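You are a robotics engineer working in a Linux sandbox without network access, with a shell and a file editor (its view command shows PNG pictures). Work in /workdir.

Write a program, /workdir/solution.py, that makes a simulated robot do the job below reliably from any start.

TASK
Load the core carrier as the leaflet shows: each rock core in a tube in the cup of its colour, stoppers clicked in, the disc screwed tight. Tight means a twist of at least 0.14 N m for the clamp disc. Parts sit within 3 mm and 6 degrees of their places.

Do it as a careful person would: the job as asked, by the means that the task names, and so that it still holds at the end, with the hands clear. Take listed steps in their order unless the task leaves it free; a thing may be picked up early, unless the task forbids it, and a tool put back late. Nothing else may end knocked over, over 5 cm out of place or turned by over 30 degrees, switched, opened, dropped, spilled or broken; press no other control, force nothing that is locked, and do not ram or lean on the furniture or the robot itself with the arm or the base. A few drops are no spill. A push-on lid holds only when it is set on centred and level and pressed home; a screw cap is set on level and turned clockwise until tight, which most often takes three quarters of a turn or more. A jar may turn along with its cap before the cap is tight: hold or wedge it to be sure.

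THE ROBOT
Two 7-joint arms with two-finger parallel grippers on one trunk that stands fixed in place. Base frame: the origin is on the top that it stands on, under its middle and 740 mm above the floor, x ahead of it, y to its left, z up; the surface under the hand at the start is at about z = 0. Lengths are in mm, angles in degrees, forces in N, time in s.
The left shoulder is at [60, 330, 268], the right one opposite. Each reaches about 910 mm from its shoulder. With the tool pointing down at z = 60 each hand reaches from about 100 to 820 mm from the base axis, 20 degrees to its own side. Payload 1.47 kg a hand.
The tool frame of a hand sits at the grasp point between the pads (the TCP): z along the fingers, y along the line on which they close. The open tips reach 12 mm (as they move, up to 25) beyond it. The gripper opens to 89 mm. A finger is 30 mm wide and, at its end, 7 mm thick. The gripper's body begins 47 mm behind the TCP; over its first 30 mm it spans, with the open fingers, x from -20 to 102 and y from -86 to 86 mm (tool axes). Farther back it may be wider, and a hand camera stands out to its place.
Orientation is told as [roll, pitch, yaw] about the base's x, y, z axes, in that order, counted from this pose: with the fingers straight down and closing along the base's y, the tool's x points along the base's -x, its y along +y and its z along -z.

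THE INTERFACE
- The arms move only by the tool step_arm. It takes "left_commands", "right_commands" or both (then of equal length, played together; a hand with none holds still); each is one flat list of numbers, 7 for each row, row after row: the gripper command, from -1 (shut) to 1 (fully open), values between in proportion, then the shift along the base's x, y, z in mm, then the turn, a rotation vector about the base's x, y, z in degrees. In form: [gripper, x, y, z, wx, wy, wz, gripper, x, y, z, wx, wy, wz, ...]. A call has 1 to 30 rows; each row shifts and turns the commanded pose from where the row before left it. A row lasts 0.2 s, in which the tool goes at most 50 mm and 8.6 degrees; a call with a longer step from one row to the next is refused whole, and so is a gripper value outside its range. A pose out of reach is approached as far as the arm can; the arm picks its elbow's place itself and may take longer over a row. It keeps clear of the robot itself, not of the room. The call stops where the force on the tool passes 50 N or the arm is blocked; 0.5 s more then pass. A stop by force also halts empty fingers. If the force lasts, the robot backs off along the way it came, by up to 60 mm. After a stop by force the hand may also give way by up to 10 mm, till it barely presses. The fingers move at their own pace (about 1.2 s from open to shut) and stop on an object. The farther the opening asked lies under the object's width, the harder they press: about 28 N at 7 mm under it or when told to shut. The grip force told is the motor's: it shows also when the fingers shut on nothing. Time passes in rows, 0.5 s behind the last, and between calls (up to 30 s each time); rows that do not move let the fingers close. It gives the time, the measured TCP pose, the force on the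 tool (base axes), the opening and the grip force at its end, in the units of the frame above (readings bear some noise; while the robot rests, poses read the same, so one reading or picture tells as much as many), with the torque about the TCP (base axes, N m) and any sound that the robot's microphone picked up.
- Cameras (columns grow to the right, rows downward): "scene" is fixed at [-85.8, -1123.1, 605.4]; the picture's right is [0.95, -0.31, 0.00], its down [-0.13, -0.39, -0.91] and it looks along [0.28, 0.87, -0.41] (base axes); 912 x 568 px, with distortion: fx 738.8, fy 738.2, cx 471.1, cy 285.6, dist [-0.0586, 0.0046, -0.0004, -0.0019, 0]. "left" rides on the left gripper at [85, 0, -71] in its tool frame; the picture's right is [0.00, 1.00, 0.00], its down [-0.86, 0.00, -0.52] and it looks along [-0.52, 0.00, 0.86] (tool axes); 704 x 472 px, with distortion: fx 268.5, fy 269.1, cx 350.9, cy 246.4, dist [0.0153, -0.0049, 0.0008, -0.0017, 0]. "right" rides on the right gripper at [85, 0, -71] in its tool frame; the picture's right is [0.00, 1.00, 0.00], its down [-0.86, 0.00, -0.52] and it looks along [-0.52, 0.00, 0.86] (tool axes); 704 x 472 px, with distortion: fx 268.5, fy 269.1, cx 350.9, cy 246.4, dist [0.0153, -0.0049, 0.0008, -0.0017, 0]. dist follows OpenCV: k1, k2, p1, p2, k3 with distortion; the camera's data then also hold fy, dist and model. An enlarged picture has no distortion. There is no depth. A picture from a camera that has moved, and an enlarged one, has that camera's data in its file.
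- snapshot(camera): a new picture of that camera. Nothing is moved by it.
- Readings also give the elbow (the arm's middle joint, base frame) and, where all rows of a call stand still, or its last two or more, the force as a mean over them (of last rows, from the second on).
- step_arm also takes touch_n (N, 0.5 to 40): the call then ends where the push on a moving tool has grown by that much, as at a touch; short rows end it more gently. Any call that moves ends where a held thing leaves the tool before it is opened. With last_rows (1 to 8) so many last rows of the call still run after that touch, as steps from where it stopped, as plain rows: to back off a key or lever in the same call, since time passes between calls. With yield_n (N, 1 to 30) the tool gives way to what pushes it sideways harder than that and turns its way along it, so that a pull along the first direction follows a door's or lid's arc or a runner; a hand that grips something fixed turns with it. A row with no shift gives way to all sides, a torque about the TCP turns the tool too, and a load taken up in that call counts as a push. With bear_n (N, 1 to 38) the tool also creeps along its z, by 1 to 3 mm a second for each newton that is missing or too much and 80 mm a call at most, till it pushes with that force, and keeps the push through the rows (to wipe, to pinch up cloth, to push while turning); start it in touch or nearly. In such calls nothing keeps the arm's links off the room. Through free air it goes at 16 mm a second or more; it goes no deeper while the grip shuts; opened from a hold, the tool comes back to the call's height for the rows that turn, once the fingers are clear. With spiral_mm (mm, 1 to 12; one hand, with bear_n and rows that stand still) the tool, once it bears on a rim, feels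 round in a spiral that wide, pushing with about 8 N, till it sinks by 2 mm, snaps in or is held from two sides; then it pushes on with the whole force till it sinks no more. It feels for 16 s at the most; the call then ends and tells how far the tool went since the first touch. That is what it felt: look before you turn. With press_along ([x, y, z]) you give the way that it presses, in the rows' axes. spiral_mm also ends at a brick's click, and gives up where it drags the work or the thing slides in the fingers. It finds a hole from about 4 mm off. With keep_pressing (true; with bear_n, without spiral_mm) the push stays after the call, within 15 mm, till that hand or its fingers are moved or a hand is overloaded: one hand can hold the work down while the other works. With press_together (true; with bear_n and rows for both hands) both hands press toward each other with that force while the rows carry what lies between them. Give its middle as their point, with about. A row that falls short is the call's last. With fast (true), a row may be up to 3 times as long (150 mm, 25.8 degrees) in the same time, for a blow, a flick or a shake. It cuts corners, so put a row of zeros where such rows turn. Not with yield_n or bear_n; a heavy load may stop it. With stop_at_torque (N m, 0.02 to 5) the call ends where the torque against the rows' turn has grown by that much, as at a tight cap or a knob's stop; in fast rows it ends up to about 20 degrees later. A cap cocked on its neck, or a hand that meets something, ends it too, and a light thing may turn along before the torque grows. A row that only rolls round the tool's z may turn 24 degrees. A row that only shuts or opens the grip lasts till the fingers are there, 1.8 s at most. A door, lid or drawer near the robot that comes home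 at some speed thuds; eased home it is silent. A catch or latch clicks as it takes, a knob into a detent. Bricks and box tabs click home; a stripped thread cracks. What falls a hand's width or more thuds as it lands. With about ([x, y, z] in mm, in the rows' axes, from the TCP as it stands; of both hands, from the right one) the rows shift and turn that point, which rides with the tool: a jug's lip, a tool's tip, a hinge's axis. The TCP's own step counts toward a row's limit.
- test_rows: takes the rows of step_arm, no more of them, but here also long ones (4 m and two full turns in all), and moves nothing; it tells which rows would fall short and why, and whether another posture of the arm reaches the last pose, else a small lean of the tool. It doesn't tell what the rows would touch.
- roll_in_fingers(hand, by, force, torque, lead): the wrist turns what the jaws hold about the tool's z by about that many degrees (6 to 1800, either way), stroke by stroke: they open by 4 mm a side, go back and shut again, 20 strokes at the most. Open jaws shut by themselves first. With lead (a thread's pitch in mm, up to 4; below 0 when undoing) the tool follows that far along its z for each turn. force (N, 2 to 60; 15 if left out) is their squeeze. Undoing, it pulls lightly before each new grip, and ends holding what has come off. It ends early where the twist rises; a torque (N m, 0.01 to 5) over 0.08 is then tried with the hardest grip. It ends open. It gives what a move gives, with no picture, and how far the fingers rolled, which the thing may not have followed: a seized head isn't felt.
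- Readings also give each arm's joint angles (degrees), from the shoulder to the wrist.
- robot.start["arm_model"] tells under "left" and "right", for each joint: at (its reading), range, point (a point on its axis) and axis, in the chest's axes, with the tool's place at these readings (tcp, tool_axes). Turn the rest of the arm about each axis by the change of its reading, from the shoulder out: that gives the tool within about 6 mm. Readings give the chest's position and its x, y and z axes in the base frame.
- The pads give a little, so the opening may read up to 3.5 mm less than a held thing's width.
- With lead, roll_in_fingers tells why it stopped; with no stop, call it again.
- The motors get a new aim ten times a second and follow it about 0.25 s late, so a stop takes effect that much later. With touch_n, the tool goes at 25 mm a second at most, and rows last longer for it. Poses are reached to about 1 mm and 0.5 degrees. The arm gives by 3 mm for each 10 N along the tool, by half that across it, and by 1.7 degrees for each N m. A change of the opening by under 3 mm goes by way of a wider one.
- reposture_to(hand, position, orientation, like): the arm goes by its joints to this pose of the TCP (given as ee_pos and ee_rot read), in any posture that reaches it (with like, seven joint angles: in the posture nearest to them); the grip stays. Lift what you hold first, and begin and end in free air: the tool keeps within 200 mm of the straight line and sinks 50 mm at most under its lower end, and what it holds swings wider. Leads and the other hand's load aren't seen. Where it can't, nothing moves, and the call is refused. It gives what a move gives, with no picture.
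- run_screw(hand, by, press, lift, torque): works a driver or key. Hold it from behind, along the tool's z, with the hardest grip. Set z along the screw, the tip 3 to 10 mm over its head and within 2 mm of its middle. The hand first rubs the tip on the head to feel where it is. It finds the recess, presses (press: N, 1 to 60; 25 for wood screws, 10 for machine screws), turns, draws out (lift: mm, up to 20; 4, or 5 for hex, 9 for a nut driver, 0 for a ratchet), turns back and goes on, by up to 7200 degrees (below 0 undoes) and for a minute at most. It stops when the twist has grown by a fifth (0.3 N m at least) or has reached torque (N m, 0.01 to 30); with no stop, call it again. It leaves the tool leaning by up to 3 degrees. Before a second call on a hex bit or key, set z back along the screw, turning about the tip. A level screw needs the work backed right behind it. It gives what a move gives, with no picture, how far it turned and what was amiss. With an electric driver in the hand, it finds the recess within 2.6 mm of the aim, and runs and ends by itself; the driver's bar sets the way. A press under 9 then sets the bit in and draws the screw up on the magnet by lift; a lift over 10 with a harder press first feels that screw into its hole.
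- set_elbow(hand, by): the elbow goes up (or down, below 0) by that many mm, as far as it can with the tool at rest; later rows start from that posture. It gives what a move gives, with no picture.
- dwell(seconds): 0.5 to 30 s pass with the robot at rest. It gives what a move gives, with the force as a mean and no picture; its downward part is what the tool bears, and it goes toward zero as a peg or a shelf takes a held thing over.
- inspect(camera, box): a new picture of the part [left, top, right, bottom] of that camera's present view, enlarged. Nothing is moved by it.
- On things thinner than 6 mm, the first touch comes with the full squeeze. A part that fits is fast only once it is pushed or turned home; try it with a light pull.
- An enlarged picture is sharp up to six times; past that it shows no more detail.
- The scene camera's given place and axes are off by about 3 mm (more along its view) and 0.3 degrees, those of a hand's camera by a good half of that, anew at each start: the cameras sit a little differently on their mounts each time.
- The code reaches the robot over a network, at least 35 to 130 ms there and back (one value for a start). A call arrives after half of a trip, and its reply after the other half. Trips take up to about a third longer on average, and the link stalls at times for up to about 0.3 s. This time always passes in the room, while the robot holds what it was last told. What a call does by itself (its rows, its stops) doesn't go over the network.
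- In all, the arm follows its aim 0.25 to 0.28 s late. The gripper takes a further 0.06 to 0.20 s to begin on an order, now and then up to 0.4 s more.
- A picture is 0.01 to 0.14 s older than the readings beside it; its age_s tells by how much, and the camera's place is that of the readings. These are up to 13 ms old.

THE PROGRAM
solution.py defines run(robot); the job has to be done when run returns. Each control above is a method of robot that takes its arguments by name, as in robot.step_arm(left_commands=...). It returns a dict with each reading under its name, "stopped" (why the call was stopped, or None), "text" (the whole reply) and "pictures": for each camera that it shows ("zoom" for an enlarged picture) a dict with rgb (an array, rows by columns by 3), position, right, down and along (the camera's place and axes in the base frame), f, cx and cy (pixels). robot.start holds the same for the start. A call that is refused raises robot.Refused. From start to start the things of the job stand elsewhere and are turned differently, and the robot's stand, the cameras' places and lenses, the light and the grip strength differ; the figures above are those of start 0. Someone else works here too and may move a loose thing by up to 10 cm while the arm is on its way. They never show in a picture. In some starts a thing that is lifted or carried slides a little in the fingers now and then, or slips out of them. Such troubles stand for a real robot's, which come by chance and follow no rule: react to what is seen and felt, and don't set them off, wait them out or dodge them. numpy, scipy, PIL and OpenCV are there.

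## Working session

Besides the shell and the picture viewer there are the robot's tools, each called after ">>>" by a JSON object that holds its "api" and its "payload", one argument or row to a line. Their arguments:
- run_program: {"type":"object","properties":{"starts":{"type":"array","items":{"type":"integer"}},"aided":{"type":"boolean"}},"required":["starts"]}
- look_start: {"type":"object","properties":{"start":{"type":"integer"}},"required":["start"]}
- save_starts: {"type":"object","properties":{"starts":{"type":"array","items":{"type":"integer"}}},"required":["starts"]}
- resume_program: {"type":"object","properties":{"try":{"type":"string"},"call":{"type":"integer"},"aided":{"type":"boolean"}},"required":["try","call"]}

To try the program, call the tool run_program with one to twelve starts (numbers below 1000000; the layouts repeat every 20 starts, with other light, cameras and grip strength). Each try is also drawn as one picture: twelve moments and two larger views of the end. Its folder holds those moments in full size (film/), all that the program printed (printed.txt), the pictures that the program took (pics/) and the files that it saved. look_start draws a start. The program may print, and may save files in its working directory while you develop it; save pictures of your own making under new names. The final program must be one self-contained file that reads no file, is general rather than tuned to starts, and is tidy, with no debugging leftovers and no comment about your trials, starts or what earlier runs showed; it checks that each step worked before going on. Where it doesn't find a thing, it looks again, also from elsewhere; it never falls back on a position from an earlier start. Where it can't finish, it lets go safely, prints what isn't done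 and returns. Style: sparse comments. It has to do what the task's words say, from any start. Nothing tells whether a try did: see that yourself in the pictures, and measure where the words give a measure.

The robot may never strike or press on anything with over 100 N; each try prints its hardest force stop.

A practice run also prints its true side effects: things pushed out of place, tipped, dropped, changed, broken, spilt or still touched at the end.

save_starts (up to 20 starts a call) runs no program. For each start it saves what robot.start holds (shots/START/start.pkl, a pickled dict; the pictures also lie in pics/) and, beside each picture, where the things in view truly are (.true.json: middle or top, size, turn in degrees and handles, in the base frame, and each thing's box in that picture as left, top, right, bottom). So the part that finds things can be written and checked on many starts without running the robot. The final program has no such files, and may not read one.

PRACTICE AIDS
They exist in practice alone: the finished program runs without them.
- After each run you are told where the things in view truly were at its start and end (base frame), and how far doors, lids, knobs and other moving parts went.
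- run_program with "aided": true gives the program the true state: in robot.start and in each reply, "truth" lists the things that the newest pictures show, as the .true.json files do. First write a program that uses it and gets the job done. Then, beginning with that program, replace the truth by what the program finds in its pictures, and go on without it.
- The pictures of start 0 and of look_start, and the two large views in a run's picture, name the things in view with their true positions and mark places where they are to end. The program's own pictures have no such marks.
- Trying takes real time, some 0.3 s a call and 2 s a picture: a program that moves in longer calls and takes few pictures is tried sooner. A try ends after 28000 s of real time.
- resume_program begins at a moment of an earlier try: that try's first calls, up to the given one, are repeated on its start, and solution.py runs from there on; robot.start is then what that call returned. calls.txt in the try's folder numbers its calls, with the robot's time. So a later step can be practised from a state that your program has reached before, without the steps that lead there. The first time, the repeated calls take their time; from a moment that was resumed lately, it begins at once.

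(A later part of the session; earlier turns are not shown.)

```bash
cd /workdir && ls && cat build.sh && wc -l src/*.py
```

```text
all_truth.txt
best_dev_1.py
best_dev_2.py
best_dev_3.py
build.sh
col1.py
e1.py
ed.py
ends.py
ex_cov.py
ex_data.py
ex_reach.py
exlib.py
geo1.py
kin1.py
maps.py
mock.py
o1.txt
o2.txt
pics
runs
shots
slips.py
solution.py
src
src_v1
start0
t0.py
t1.py
t10.py
t11.py
t12.py
t13.py
t14.py
t15.py
t16.py
t2.py
t3.py
t4.py
t5.py
t6.py
t7.py
t8.py
t9.py
tr.sh
vt.py
#!/bin/bash
# ./build.sh [final]
cd /workdir
if [ "$1" = final ]; then cat src/[a-y]_*.py | grep -v '# DEV$' > solution.py; else cat src/[a-z]_*.py > solution.py; fi
python -c "import ast;ast.parse(open('solution.py').read())" && wc -l solution.py
   13 src/a_head.py
   97 src/b_geom.py
  206 src/c_arm.py
  188 src/d_shapes.py
  235 src/e_view.py
  239 src/f_find.py
  119 src/g_room.py
  188 src/h_plan.py
  558 src/i_job.py
   68 src/z_dev.py
 1911 total
```

```bash
cd /workdir && cat src/a_head.py src/b_geom.py src/c_arm.py src/d_shapes.py
```

```text
"""Loads the core carrier: tubes, rock cores, stoppers, then the clamp disc."""
import copy
from dataclasses import dataclass, field, replace
from itertools import islice, product

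import cv2
import numpy as np
from scipy import ndimage, optimize
from scipy.spatial import ConvexHull
from scipy.spatial.transform import Rotation

X, Y, Z = np.eye(3)
DOWN = np.diag([-1.0, 1.0, -1.0])


# ---------------------------------------------------------------- geometry

def turn(axis, degrees):
    return Rotation.from_rotvec(np.asarray(axis) * degrees, degrees=True).as_matrix()


def rotvec(R):
    return Rotation.from_matrix(R).as_rotvec(degrees=True)


def unit(v):
    return v / (np.linalg.norm(v, axis=-1, keepdims=True) + 1e-12)


def wrap(degrees):
    return (degrees + 180) % 360 - 180


def bearing(v):
    return np.degrees(np.arctan2(v[1], v[0]))


def heading(degrees):
    return np.array([np.cos(np.radians(degrees)), np.sin(np.radians(degrees)), 0.0])


def at_height(p, z):
    return np.array([p[0], p[1], z], float)


def gap(a, b):
    return float(np.hypot(a[0] - b[0], a[1] - b[1]))


def tool(yaw, lean=0.0):
    """Tool axes, pointing down; a positive lean brings the camera over the TCP."""
    return turn(Z, yaw) @ turn(Y, lean) @ DOWN


def yaw_of(R):
    return bearing(R[:, 1]) - 90


def tip_reach(opening):
    return float(np.interp(opening, [20, 28, 45, 60, 75, 89], [25.2, 25, 23.7, 21.4, 17.7, 12.2]))


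def beads(a, b, radius, n):
    return np.c_[np.linspace(a, b, n), np.full(n, radius)]


def hand_spheres(opening):
    """The gripper's body and camera (the first 17) and its fingers, as spheres [x, y, z, r] in the tool frame."""
    tip, half = tip_reach(opening), opening / 2
    out = [beads([0, -36, -70], [0, 36, -70], 24, 4), beads([0, -25, -105], [0, 25, -105], 38, 2),
           beads([0, 0, -140], [-45, 0, -120], 36, 2), beads([0, 0, -180], [0, 0, -220], 40, 2),
           beads([75, 0, -96], [45, 0, -118], 16, 3), *(beads([82, y, -86], [99, y, -75], 15, 2) for y in (-10, 10))]
    for s in (-1, 1):
        out += [beads([x, s * (half + 4), tip - 3], [x, s * (half + 4), tip - 44], 4.5, 6)
                for x in (-11.5, -4, 4, 11.5)]
        out += [beads([x, s * (half + 10), tip - 13], [x, s * (half + 10), tip - 44], 5.5, 5)
                for x in (-4.5, 4.5)]
        out.append(beads([0, s * (half + 15), tip - 50], [0, s * (48 + half * 0.55), -66], 14, 4))
    return np.vstack(out)


def moved(spheres, p, R):
    return np.c_[spheres[:, :3] @ R.T + p, spheres[:, 3]]


def clear_of_posts(spheres, posts):
    """Least distance of the spheres to upright cylinders [x, y, r, top]."""
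    if not len(posts):
        return np.inf
    posts = np.asarray(posts, float)
    side = np.linalg.norm(spheres[:, None, :2] - posts[:, :2], axis=2) - posts[:, 2]
    over = spheres[:, 2:3] - posts[:, 3]
    d = np.hypot(side.clip(0), over.clip(0)) + np.maximum(side, over).clip(None, 0)
    return float((d - spheres[:, 3:]).min())


def clear_of_spheres(a, b):
    d = np.linalg.norm(a[:, None, :3] - b[:, :3], axis=2)
    return float((d - a[:, 3:] - b[:, 3]).min())


# The robot's own stand: camera mast with its foot and bracket, and the arms' columns.
MAST = np.vstack([beads([0, 0, 130], [-290, 0, 1000], 21, 36), beads([50, 0, 125], [-90, 0, 125], 31, 7)])
STAND = [(0, 0, 54, 52), (0, 0, 40, 120)] + [post for y in (330, -330) for post in
                                             ((60, y, 64, 12), (60, y, 47, 300), (0, y, 25, 50))]


def column(shoulder):
    """The lower part of an arm, with the berth that the other arm gives it."""
    return np.vstack([beads(at_height(shoulder, 0), at_height(shoulder, 200), 72, 6), [[*shoulder, 115]]])


# ---------------------------------------------------------------- arms

class Trouble(Exception):
    """A step did not go as planned."""


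class Rig:
    def __init__(self, robot):
        self.robot, self.state = robot, robot.start
        self.heard = []
        self.arms = [Arm(self, "left"), Arm(self, "right")]

    def call(self, name, **arguments):
        try:
            reply = getattr(self.robot, name)(**arguments)
        except self.robot.Refused as refusal:
            raise Trouble(f"{name} was refused: {refusal}") from None
        if "left_ee_pos" in reply:
            self.state = reply
        self.heard += [text for text in reply["text"].splitlines() if text.startswith("heard")]
        dev_call(self, name, arguments, reply)  # DEV
        return reply

    def other(self, arm):
        return self.arms[arm is self.arms[0]]


class Arm:
    def __init__(self, rig, side):
        self.rig, self.side = rig, side
        self.sign = 1 if side == "left" else -1
        model = rig.robot.start["arm_model"][side]
        chest = np.array(rig.robot.start["chest position"], float)
        self.zero = np.array(model["at"], float)
        self.limits = np.array(model["range"], float)
        self.points = np.array(model["point"], float) + chest
        self.axes = unit(np.array(model["axis"], float))
        self.skews = np.array([np.cross(np.eye(3), a) for a in self.axes])
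        self.tcp = np.array(model["tcp"], float) + chest
        self.tool_axes = Rotation.from_matrix(np.array(model["tool_axes"]).T).as_matrix()
        self.shoulder = self.points[0]
        self.grip = 1.0
        self.load = None
        self.mount, self.table_tint = np.zeros(3), None
        self.lens = rig.robot.start["pictures"][side]
        self.camera_pos = (self.lens["position"] - self.pos) @ self.R
        self.camera_axes = np.array([self.lens[k] for k in ("right", "down", "along")]) @ self.R

    def reading(self, name):
        return np.array(self.rig.state[f"{self.side}_{name}"], float)

    pos = property(lambda self: self.reading("ee_pos"))
    R = property(lambda self: Rotation.from_euler("xyz", self.reading("ee_rot"), degrees=True).as_matrix() @ DOWN)
    joints = property(lambda self: self.reading("joint angles"))
    opening = property(lambda self: float(self.reading("opening")))
    force = property(lambda self: self.reading("ft_force"))

    def forward(self, q):
        """TCP, tool axes, and each joint's point and axis at the joint angles q."""
        a = np.radians(q - self.zero)[:, None, None]
        turns = np.eye(3) + np.sin(a) * self.skews + (1 - np.cos(a)) * self.skews @ self.skews
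        R, t, points, axes = np.eye(3), np.zeros(3), [], []
        for Q, p, axis in zip(turns, self.points, self.axes):
            points.append(R @ p + t)
            axes.append(R @ axis)
            R = R @ Q
            t = points[-1] - R @ p
        return R @ self.tcp + t, R @ self.tool_axes, np.array(points), np.array(axes)

    def solve(self, q, p, R, steps=3, free=1.0):
        """Least joint motion from q to a pose, as the arm itself makes it; None if out of reach."""
        q = np.array(q, float)
        low, high = np.minimum(self.limits[:, 0] + 2, q - 0.5), np.maximum(self.limits[:, 1] - 2, q + 0.5)
        for _ in range(steps + 1):
            p0, R0, points, axes = self.forward(q)
            error = np.r_[(p - p0) / 1000, np.radians(rotvec(R @ R0.T))]
            if np.abs(error).max() < 2e-3:
                return q if ((low < q) & (q < high)).all() else None
            J = np.vstack([np.cross(axes, p0 - points).T / 1000, axes.T]) * free
            step = np.degrees(J.T @ np.linalg.solve(J @ J.T + 1e-6 * np.eye(6), error))
            q += step * min(1, 25 / np.abs(step).max())
        return None

    def azimuth(self, p):
        return bearing(p - self.shoulder)

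    def twist(self, p, R):
        """The tool's yaw against the arm's plane; 0 is the middle of the wrist's range."""
        return wrap(yaw_of(R) - self.azimuth(p) - 180)

    def upright_posture(self, p, R):
        """The posture with the elbow on top."""
        seed = [-self.sign * self.azimuth(p), -10, 0, 130, 0, 60, self.sign * self.twist(p, R)]
        return self.solve(np.clip(seed, *(self.limits + [3, -3]).T), p, R, 25, np.array([1, 1, 0, 1, 1, 1, 1]))

    def link_spheres(self, q):
        _, _, P, A = self.forward(q)
        bend = P[3] + (P[4] - P[3]) @ A[4] * A[4]
        knee = P[3] + P[4] - bend + 0.35 * (bend - P[3])
        return np.vstack([beads((P[1] + P[2]) / 2, P[3], 55, 3), beads(P[3], knee, 48, 3),
                          beads(knee, P[4], 42, 5), beads(P[4], P[6], 45, 3)])

    def send(self, steps, **options):
        """Plays rows of shift and turn, 30 to a call; returns why it stopped, if it did."""
        for i in range(0, len(steps), 30):
            rows = [float(v) for step in steps[i:i + 30] for v in (self.grip, *step)]
            reply = self.rig.call("step_arm", **{f"{self.side}_commands": rows}, **options)
            if self.load and self.opening < span(self.load) - 6:
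                kind, self.load = self.load.kind, None
                self.set_opening(45)
                raise Trouble(f"the {kind} slipped out of the fingers")
            if reply["stopped"]:
                return reply["stopped"]
        return None

    def steps(self, poses):
        poses = [(self.pos, self.R)] + list(poses)
        return [np.r_[p1 - p0, rotvec(R1 @ R0.T)] for (p0, R0), (p1, R1) in zip(poses, poses[1:])]

    def in_reach(self, legs):
        """Asks the robot whether it can follow these lists of poses, one after the other."""
        stride = 1
        while sum(-(-len(leg) // stride) for leg in legs) > 30:
            stride += 1
        steps = self.steps([pose for leg in legs for pose in leg[::-stride][::-1]])
        rows = [float(v) for step in steps for v in (self.grip, *step)]
        return "fall short" not in self.rig.call("test_rows", **{f"{self.side}_commands": rows})["text"]

    def off(self, p, R):
        return np.linalg.norm(self.pos - p), np.linalg.norm(rotvec(R @ self.R.T))

    def follow(self, poses):
        stopped = self.send(self.steps(poses))
        shift, angle = self.off(*poses[-1])
        if stopped or shift > 8 or angle > 3:
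            raise Trouble(f"the {self.side} hand fell {shift:.0f} mm short: {stopped}")

    def go(self, p, R=None, pace=35):
        self.follow(line((self.pos, self.R), (p, self.R if R is None else R), pace))

    def feel(self, p, R=None, newton=4, pace=8):
        """Moves slowly to p; true if something was touched on the way."""
        poses = line((self.pos, self.R), (p, self.R if R is None else R), pace)
        return bool(self.send(self.steps(poses), touch_n=newton))

    def settle(self, p, R, within=0.6):
        for gain in (1, 0.8, 0.7, 0.7, 0.7, 0.7):
            if gap(self.pos, p) < within and self.off(p, R)[0] < 1.2 and self.off(p, R)[1] < 0.6:
                break
            self.send([gain * step for step in self.steps(line((self.pos, self.R), (p, R), 10))])
        if self.off(p, R)[0] > 3:
            raise Trouble(f"the {self.side} hand does not come to its place")

    def rest(self):
        self.send([np.zeros(6)])

    def set_opening(self, opening):
        self.grip = float(np.clip(opening / 44.5 - 1, -1, 1))
        self.rest()

    def bear(self, newton, rows=3, **options):
        return self.send([np.zeros(6)] * rows, bear_n=newton, press_along=[0, 0, -1], **options)

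    def look(self, at=None, width=110):
        """A picture of this hand's camera: the whole view, or so many mm round a point."""
        self.rest()
        if at is None:
            picture = self.rig.call("snapshot", camera=self.side)["pictures"][self.side]
        else:
            q = self.camera_axes @ ((at - self.pos) @ self.R - self.camera_pos)
            size = np.array(np.shape(self.lens["rgb"])[1::-1])
            half = size / size[0] * np.clip(self.lens["f"] * width / 2 / q[2], 60, size[0] / 2 - 2)
            middle = (self.lens["f"] * q[:2] / q[2] + [self.lens["cx"], self.lens["cy"]]).clip(half, size - half)
            box = [int(v) for v in (*(middle - half), *(middle + half))]
            picture = self.rig.call("inspect", camera=self.side, box=box)["pictures"]["zoom"]
        view = View(picture, self.pos, self.R, self.opening, self.mount, self.table_tint)
        if at is None:
            self.table_tint = view.table
        dev_view(self, view)  # DEV
        return view


def line(start, end, pace=35):
    (p0, R0), (p1, R1) = start, end
    w = rotvec(R1 @ R0.T)
    n = int(max(np.linalg.norm(p1 - p0) / pace, np.linalg.norm(w) / 7.5)) + 1
    return [(p0 + (p1 - p0) * k / n, turn(w, k / n) @ R0) for k in range(1, n + 1)]


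def swing(arm, start, end, round_shoulder):
    """Poses from start to end that keep the wrist's twist in its range."""
    (p0, R0), (p1, R1) = start, end
    polar = [np.array([gap(p, arm.shoulder), arm.azimuth(p), p[2]]) for p in (p0, p1)]
    yaw0 = polar[0][1] + 180 + arm.twist(p0, R0)
    yaw1 = polar[1][1] + 180 + arm.twist(p1, R1)
    lean0, lean1 = turn(Z, -yaw0) @ R0, turn(Z, -yaw1) @ R1
    w = rotvec(lean1 @ lean0.T)
    n = int(max(np.linalg.norm(p1 - p0) / 28, np.hypot(yaw1 - yaw0, np.linalg.norm(w)) / 7.5)) + 1
    poses = []
    for s in np.arange(1, n + 1) / n:
        r, azimuth, z = polar[0] + s * (polar[1] - polar[0])
        p = at_height(arm.shoulder + r * heading(azimuth), z) if round_shoulder else p0 + s * (p1 - p0)
        poses.append((p, turn(Z, yaw0 + s * (yaw1 - yaw0)) @ turn(w, s) @ lean0))
    return poses


# ---------------------------------------------------------------- the things

@dataclass(frozen=True)
class Shape:
    """A body of revolution about its z axis, with z = 0 at its foot."""
    radius: float
    height: float
    solids: tuple  # opaque (inner radius, outer radius, from z, to z)
    rings: tuple   # circular edges (radius, z)
    walls: tuple   # cylinder sides (radius, from z, to z)


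TUBE = Shape(14, 58, ((0, 12.4, 0, 1), (0, 13.6, 1, 3.2), (10.6, 13.8, 50.3, 56.2), (12.2, 13.8, 56.2, 57.3)),
             ((12.5, 0), (13.7, 1), (13.85, 3.2), (13.9, 50.3), (13.95, 57.3), (12.1, 57.8), (10.55, 56.2),
              (10.55, 50.2)), ((13.9, 3, 57),))
CORE = Shape(10, 44, ((0, 9.7, 1, 43), (0, 8.7, 0, 44)), ((8.75, 0), (9.75, 1), (9.75, 43), (8.75, 44)),
             ((9.75, 1, 43),))
STOPPER = Shape(14.5, 19, ((0, 14.3, 7.8, 18.1), (0, 13.3, 7, 19), (0, 10.1, 1.2, 7), (0, 8.9, 0, 1.2)),
                ((9, 0), (10.2, 1.2), (10.2, 6.9), (14.5, 7.8), (14.35, 18.1), (13.35, 19.1)),
                ((14.45, 8, 18), (10.2, 1.2, 7)))
DISC = Shape(46, 24, ((0, 45.4, 0.5, 3.8), (0, 15.8, 4, 23.3)),
             ((45.4, 0), (45.9, 0.5), (45.45, 3.8), (15.9, 4.15), (15.9, 23.3), (4.5, 23.95)), ((15.9, 4, 23.3),))
CUP = Shape(19, 25.5, ((14.4, 19, 6, 23.3), (16.4, 19, 23.3, 24.8)),
            ((19, 24.8), (16.4, 25.4), (14.4, 23.3), (14.3, 6), (19, 6)), ((19, 6, 24),))
POST = Shape(5.5, 95, ((0, 5.5, 6, 76), (0, 4, 76, 95)), (), ((5.5, 8, 74),))

CUPS = {colour: 36 * heading(at) for colour, at in (("black", 45), ("white", 135), ("green", 225), ("red", 315))}
SHAPES = {"tube": TUBE, "stopper": STOPPER, "disc": DISC, **{colour: CORE for colour in CUPS}}


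@dataclass(eq=False)
class Body:
    shape: Shape
    origin: np.ndarray
    axis: np.ndarray = field(default_factory=Z.copy)
    kind: str = ""
    score: float = 0.0
    detail: float = 1.0  # pixels to a mm in the picture that showed it
    studied: bool = False  # seen from near and from several sides
    core: str = ""  # the colour of the core inside a tube
    lean: float = 0.0  # of the tool round a part that it holds by the ends

    @property
    def upright(self):
        return self.axis[2] > 0.9

    @property
    def tilt(self):
        return np.degrees(np.arccos(self.axis[2].clip(-1, 1)))

    @property
    def middle(self):
        return self.origin + self.axis * self.shape.height / 2

    @property
    def frame(self):
        side = unit(np.cross(self.axis, X if abs(self.axis[0]) < 0.8 else Y))
        return np.column_stack([np.cross(side, self.axis), side, self.axis])

    def placed(self, p, R=np.eye(3)):
        return replace(self, origin=R @ self.origin + p, axis=R @ self.axis)

    def turned(self, R):
        return self.placed(self.middle - R @ self.middle, R)

    def spheres(self):
        r, h = self.shape.radius, self.shape.height
        return beads(self.origin + self.axis * min(r, h / 2), self.origin + self.axis * max(h - r, h / 2), r + 2, 3)

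    def posts(self):
        """Upright cylinders [x, y, r, top] that cover it."""
        shape, level = self.shape, np.hypot(*self.axis[:2])
        if shape is DISC:
            rim = [self.origin + self.frame @ (31 * heading(a) + 4 * Z) for a in range(0, 360, 30)]
            plate = [(x, y, 16, z + 15 * level) for x, y, z in rim] if level > 0.05 else [(*self.origin[:2], 46, rim[0][2])]
            return plate + [(*self.middle[:2], 16 + 12 * level, self.middle[2] + 12 + 16 * level)]
        if level < 0.1:
            return [(*self.middle[:2], shape.radius, self.middle[2] + shape.height / 2)]
        ends = np.linspace(self.origin + 6 * self.axis, self.origin + (shape.height - 6) * self.axis, 4)
        return [(x, y, shape.radius + 1, z + shape.radius * level + 6 * abs(self.axis[2])) for x, y, z in ends]

    def hides(self, points, eye):
        p = (points - self.origin) @ self.frame
        d = (eye - self.origin) @ self.frame - p
        d[:, 2] += 1e-9
        hit = np.zeros(len(p), bool)
        for inner, outer, low, high in self.shape.solids:
            t0, t1 = np.sort([(low + 0.05 - p[:, 2]) / d[:, 2], (high - 0.05 - p[:, 2]) / d[:, 2]], axis=0).clip(0, 1)
            nearest = (-(p * d)[:, :2].sum(1) / ((d[:, :2] ** 2).sum(1) + 1e-9)).clip(t0, t1)
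            r0, r1, least = (np.linalg.norm((p + t[:, None] * d)[:, :2], axis=1) for t in (t0, t1, nearest))
            hit |= (t1 > t0) & (least < outer - 0.05) & (np.maximum(r0, r1) > inner + 0.05)
        return hit

    def depth(self, points):
        """How deep these points lie in it; below zero outside."""
        p = (points - self.origin) @ self.frame
        r, z = np.hypot(p[:, 0], p[:, 1]), p[:, 2]
        solids = self.shape.solids + ((0, 13.8, 0, 46),) * (self.shape is TUBE)
        return np.max([np.min([outer - r, r - inner if inner else outer - r, z - low, high - z], axis=0)
                       for inner, outer, low, high in solids], axis=0)

    def skin(self):
        """Points all over its sides."""
        rings = [(r, z) for _, r, low, high in self.shape.solids for z in (low, high)]
        rings += [(r, z) for r, low, high in self.shape.walls for z in np.arange(low, high, 4)]
        points = [r * heading(a) + z * Z for r, z in rings for a in np.arange(0, 360, min(22.5, 300 / r))]
        return np.array(points) @ self.frame.T + self.origin

    def edges(self, eye, spacing):
        """Points and tangents of all its edges and of its sides' outline as seen from eye."""
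        points, tangents = [], []
        for r, z in self.shape.rings:
            a = np.linspace(0, 2 * np.pi, int(2 * np.pi * r / spacing), endpoint=False)
            points.append(np.c_[r * np.cos(a), r * np.sin(a), np.full(len(a), z)])
            tangents.append(np.c_[-np.sin(a), np.cos(a), 0 * a])
        e = (eye - self.origin) @ self.frame
        for r, low, high in self.shape.walls:
            if np.hypot(*e[:2]) > 1.2 * r:
                for s in (-1, 1):
                    at = r * heading(bearing(e) + s * np.degrees(np.arccos(r / np.hypot(*e[:2]))))
                    z = np.arange(low + 1, high, spacing * np.linalg.norm(e) / np.hypot(*e[:2]))
                    points.append(at + z[:, None] * Z)
                    tangents.append(np.tile(Z, (len(z), 1)))
        if not points:
            return np.zeros((0, 3)), np.zeros((0, 3))
        return np.vstack(points) @ self.frame.T + self.origin, np.vstack(tangents) @ self.frame.T


class Plate:
    """The carrier's square base plate."""
    HALF, TOP = 64, 6
    kind = "plate"

    def __init__(self, centre, yaw):
        self.origin = self.middle = centre
        self.frame = turn(Z, yaw)

    def distance(self, points):
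        """Level distance from its rim; below zero over it."""
        return np.abs((points - self.origin) @ self.frame)[..., :2].max(-1) - self.HALF

    def depth(self, points):
        return np.minimum(-self.distance(points), self.TOP - points[:, 2])

    def hides(self, points, eye):
        t = (self.TOP - 1.2 - points[:, 2]) / (eye[2] - points[:, 2])
        return (t > 0) & (self.distance(points + t[:, None] * (eye - points)) < -0.3)

    def edges(self, eye, spacing):
        side = np.array([(x, y, z) for x, z in ((self.HALF - 1, self.TOP), (self.HALF, self.TOP - 1), (self.HALF, 0))
                         for y in np.arange(-self.HALF, self.HALF, spacing)])
        turns = [self.frame @ turn(Z, a) for a in (0, 90, 180, 270)]
        return (np.vstack([side @ R.T for R in turns]) + self.origin,
                np.repeat([R[:, 1] for R in turns], len(side), axis=0))


def can_rest(body, known, slack=2.5):
    """Whether the body touches the table or a known thing, and sinks into none more than that may give way."""
    points = body.skin()
    depths = [(-points[:, 2].min(), 0)] + [(other.depth(points).max(), 3 * (other.kind in SHAPES))
                                           for other in known if gap(other.middle, body.middle) < 160]
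    return max(depth for depth, _ in depths) > -slack and max(depth - give for depth, give in depths) < slack


# The elevations of a part's axis at which it comes to rest on the table.
RESTS = {TUBE: (90, 0, -90), CORE: (90, 0), STOPPER: (90, 0, 32, -90), DISC: (90, -90)}


def resting(kind, p, elevation=90, azimuth=0):
    """A part on the table with its middle over p."""
    shape = SHAPES[kind]
    axis = turn(Z, azimuth) @ turn(Y, -elevation) @ X
    below = max(r * np.hypot(*axis[:2]) - (z - shape.height / 2) * axis[2] for r, z in shape.rings)
    return Body(shape, at_height(p, below) - axis * shape.height / 2, axis, kind)


def stand_bodies():
    """The robot's mast foot and columns, which hide the table behind them."""
    posts = [(0, 0, 54, 52), (0, 0, 42, 130), (60, 330, 66, 300), (60, -330, 66, 300)]
    return [Body(Shape(r, top, ((0, r, 0, top),), ((r, 0), (r, top)), ((r, 0, top),)), np.array([x, y, 0.0]))
            for x, y, r, top in posts]


def carrier_bodies(centre, yaw):
    cups = [Body(CUP, centre + turn(Z, yaw) @ at) for at in CUPS.values()]
    return cups + [Body(POST, centre)]
```

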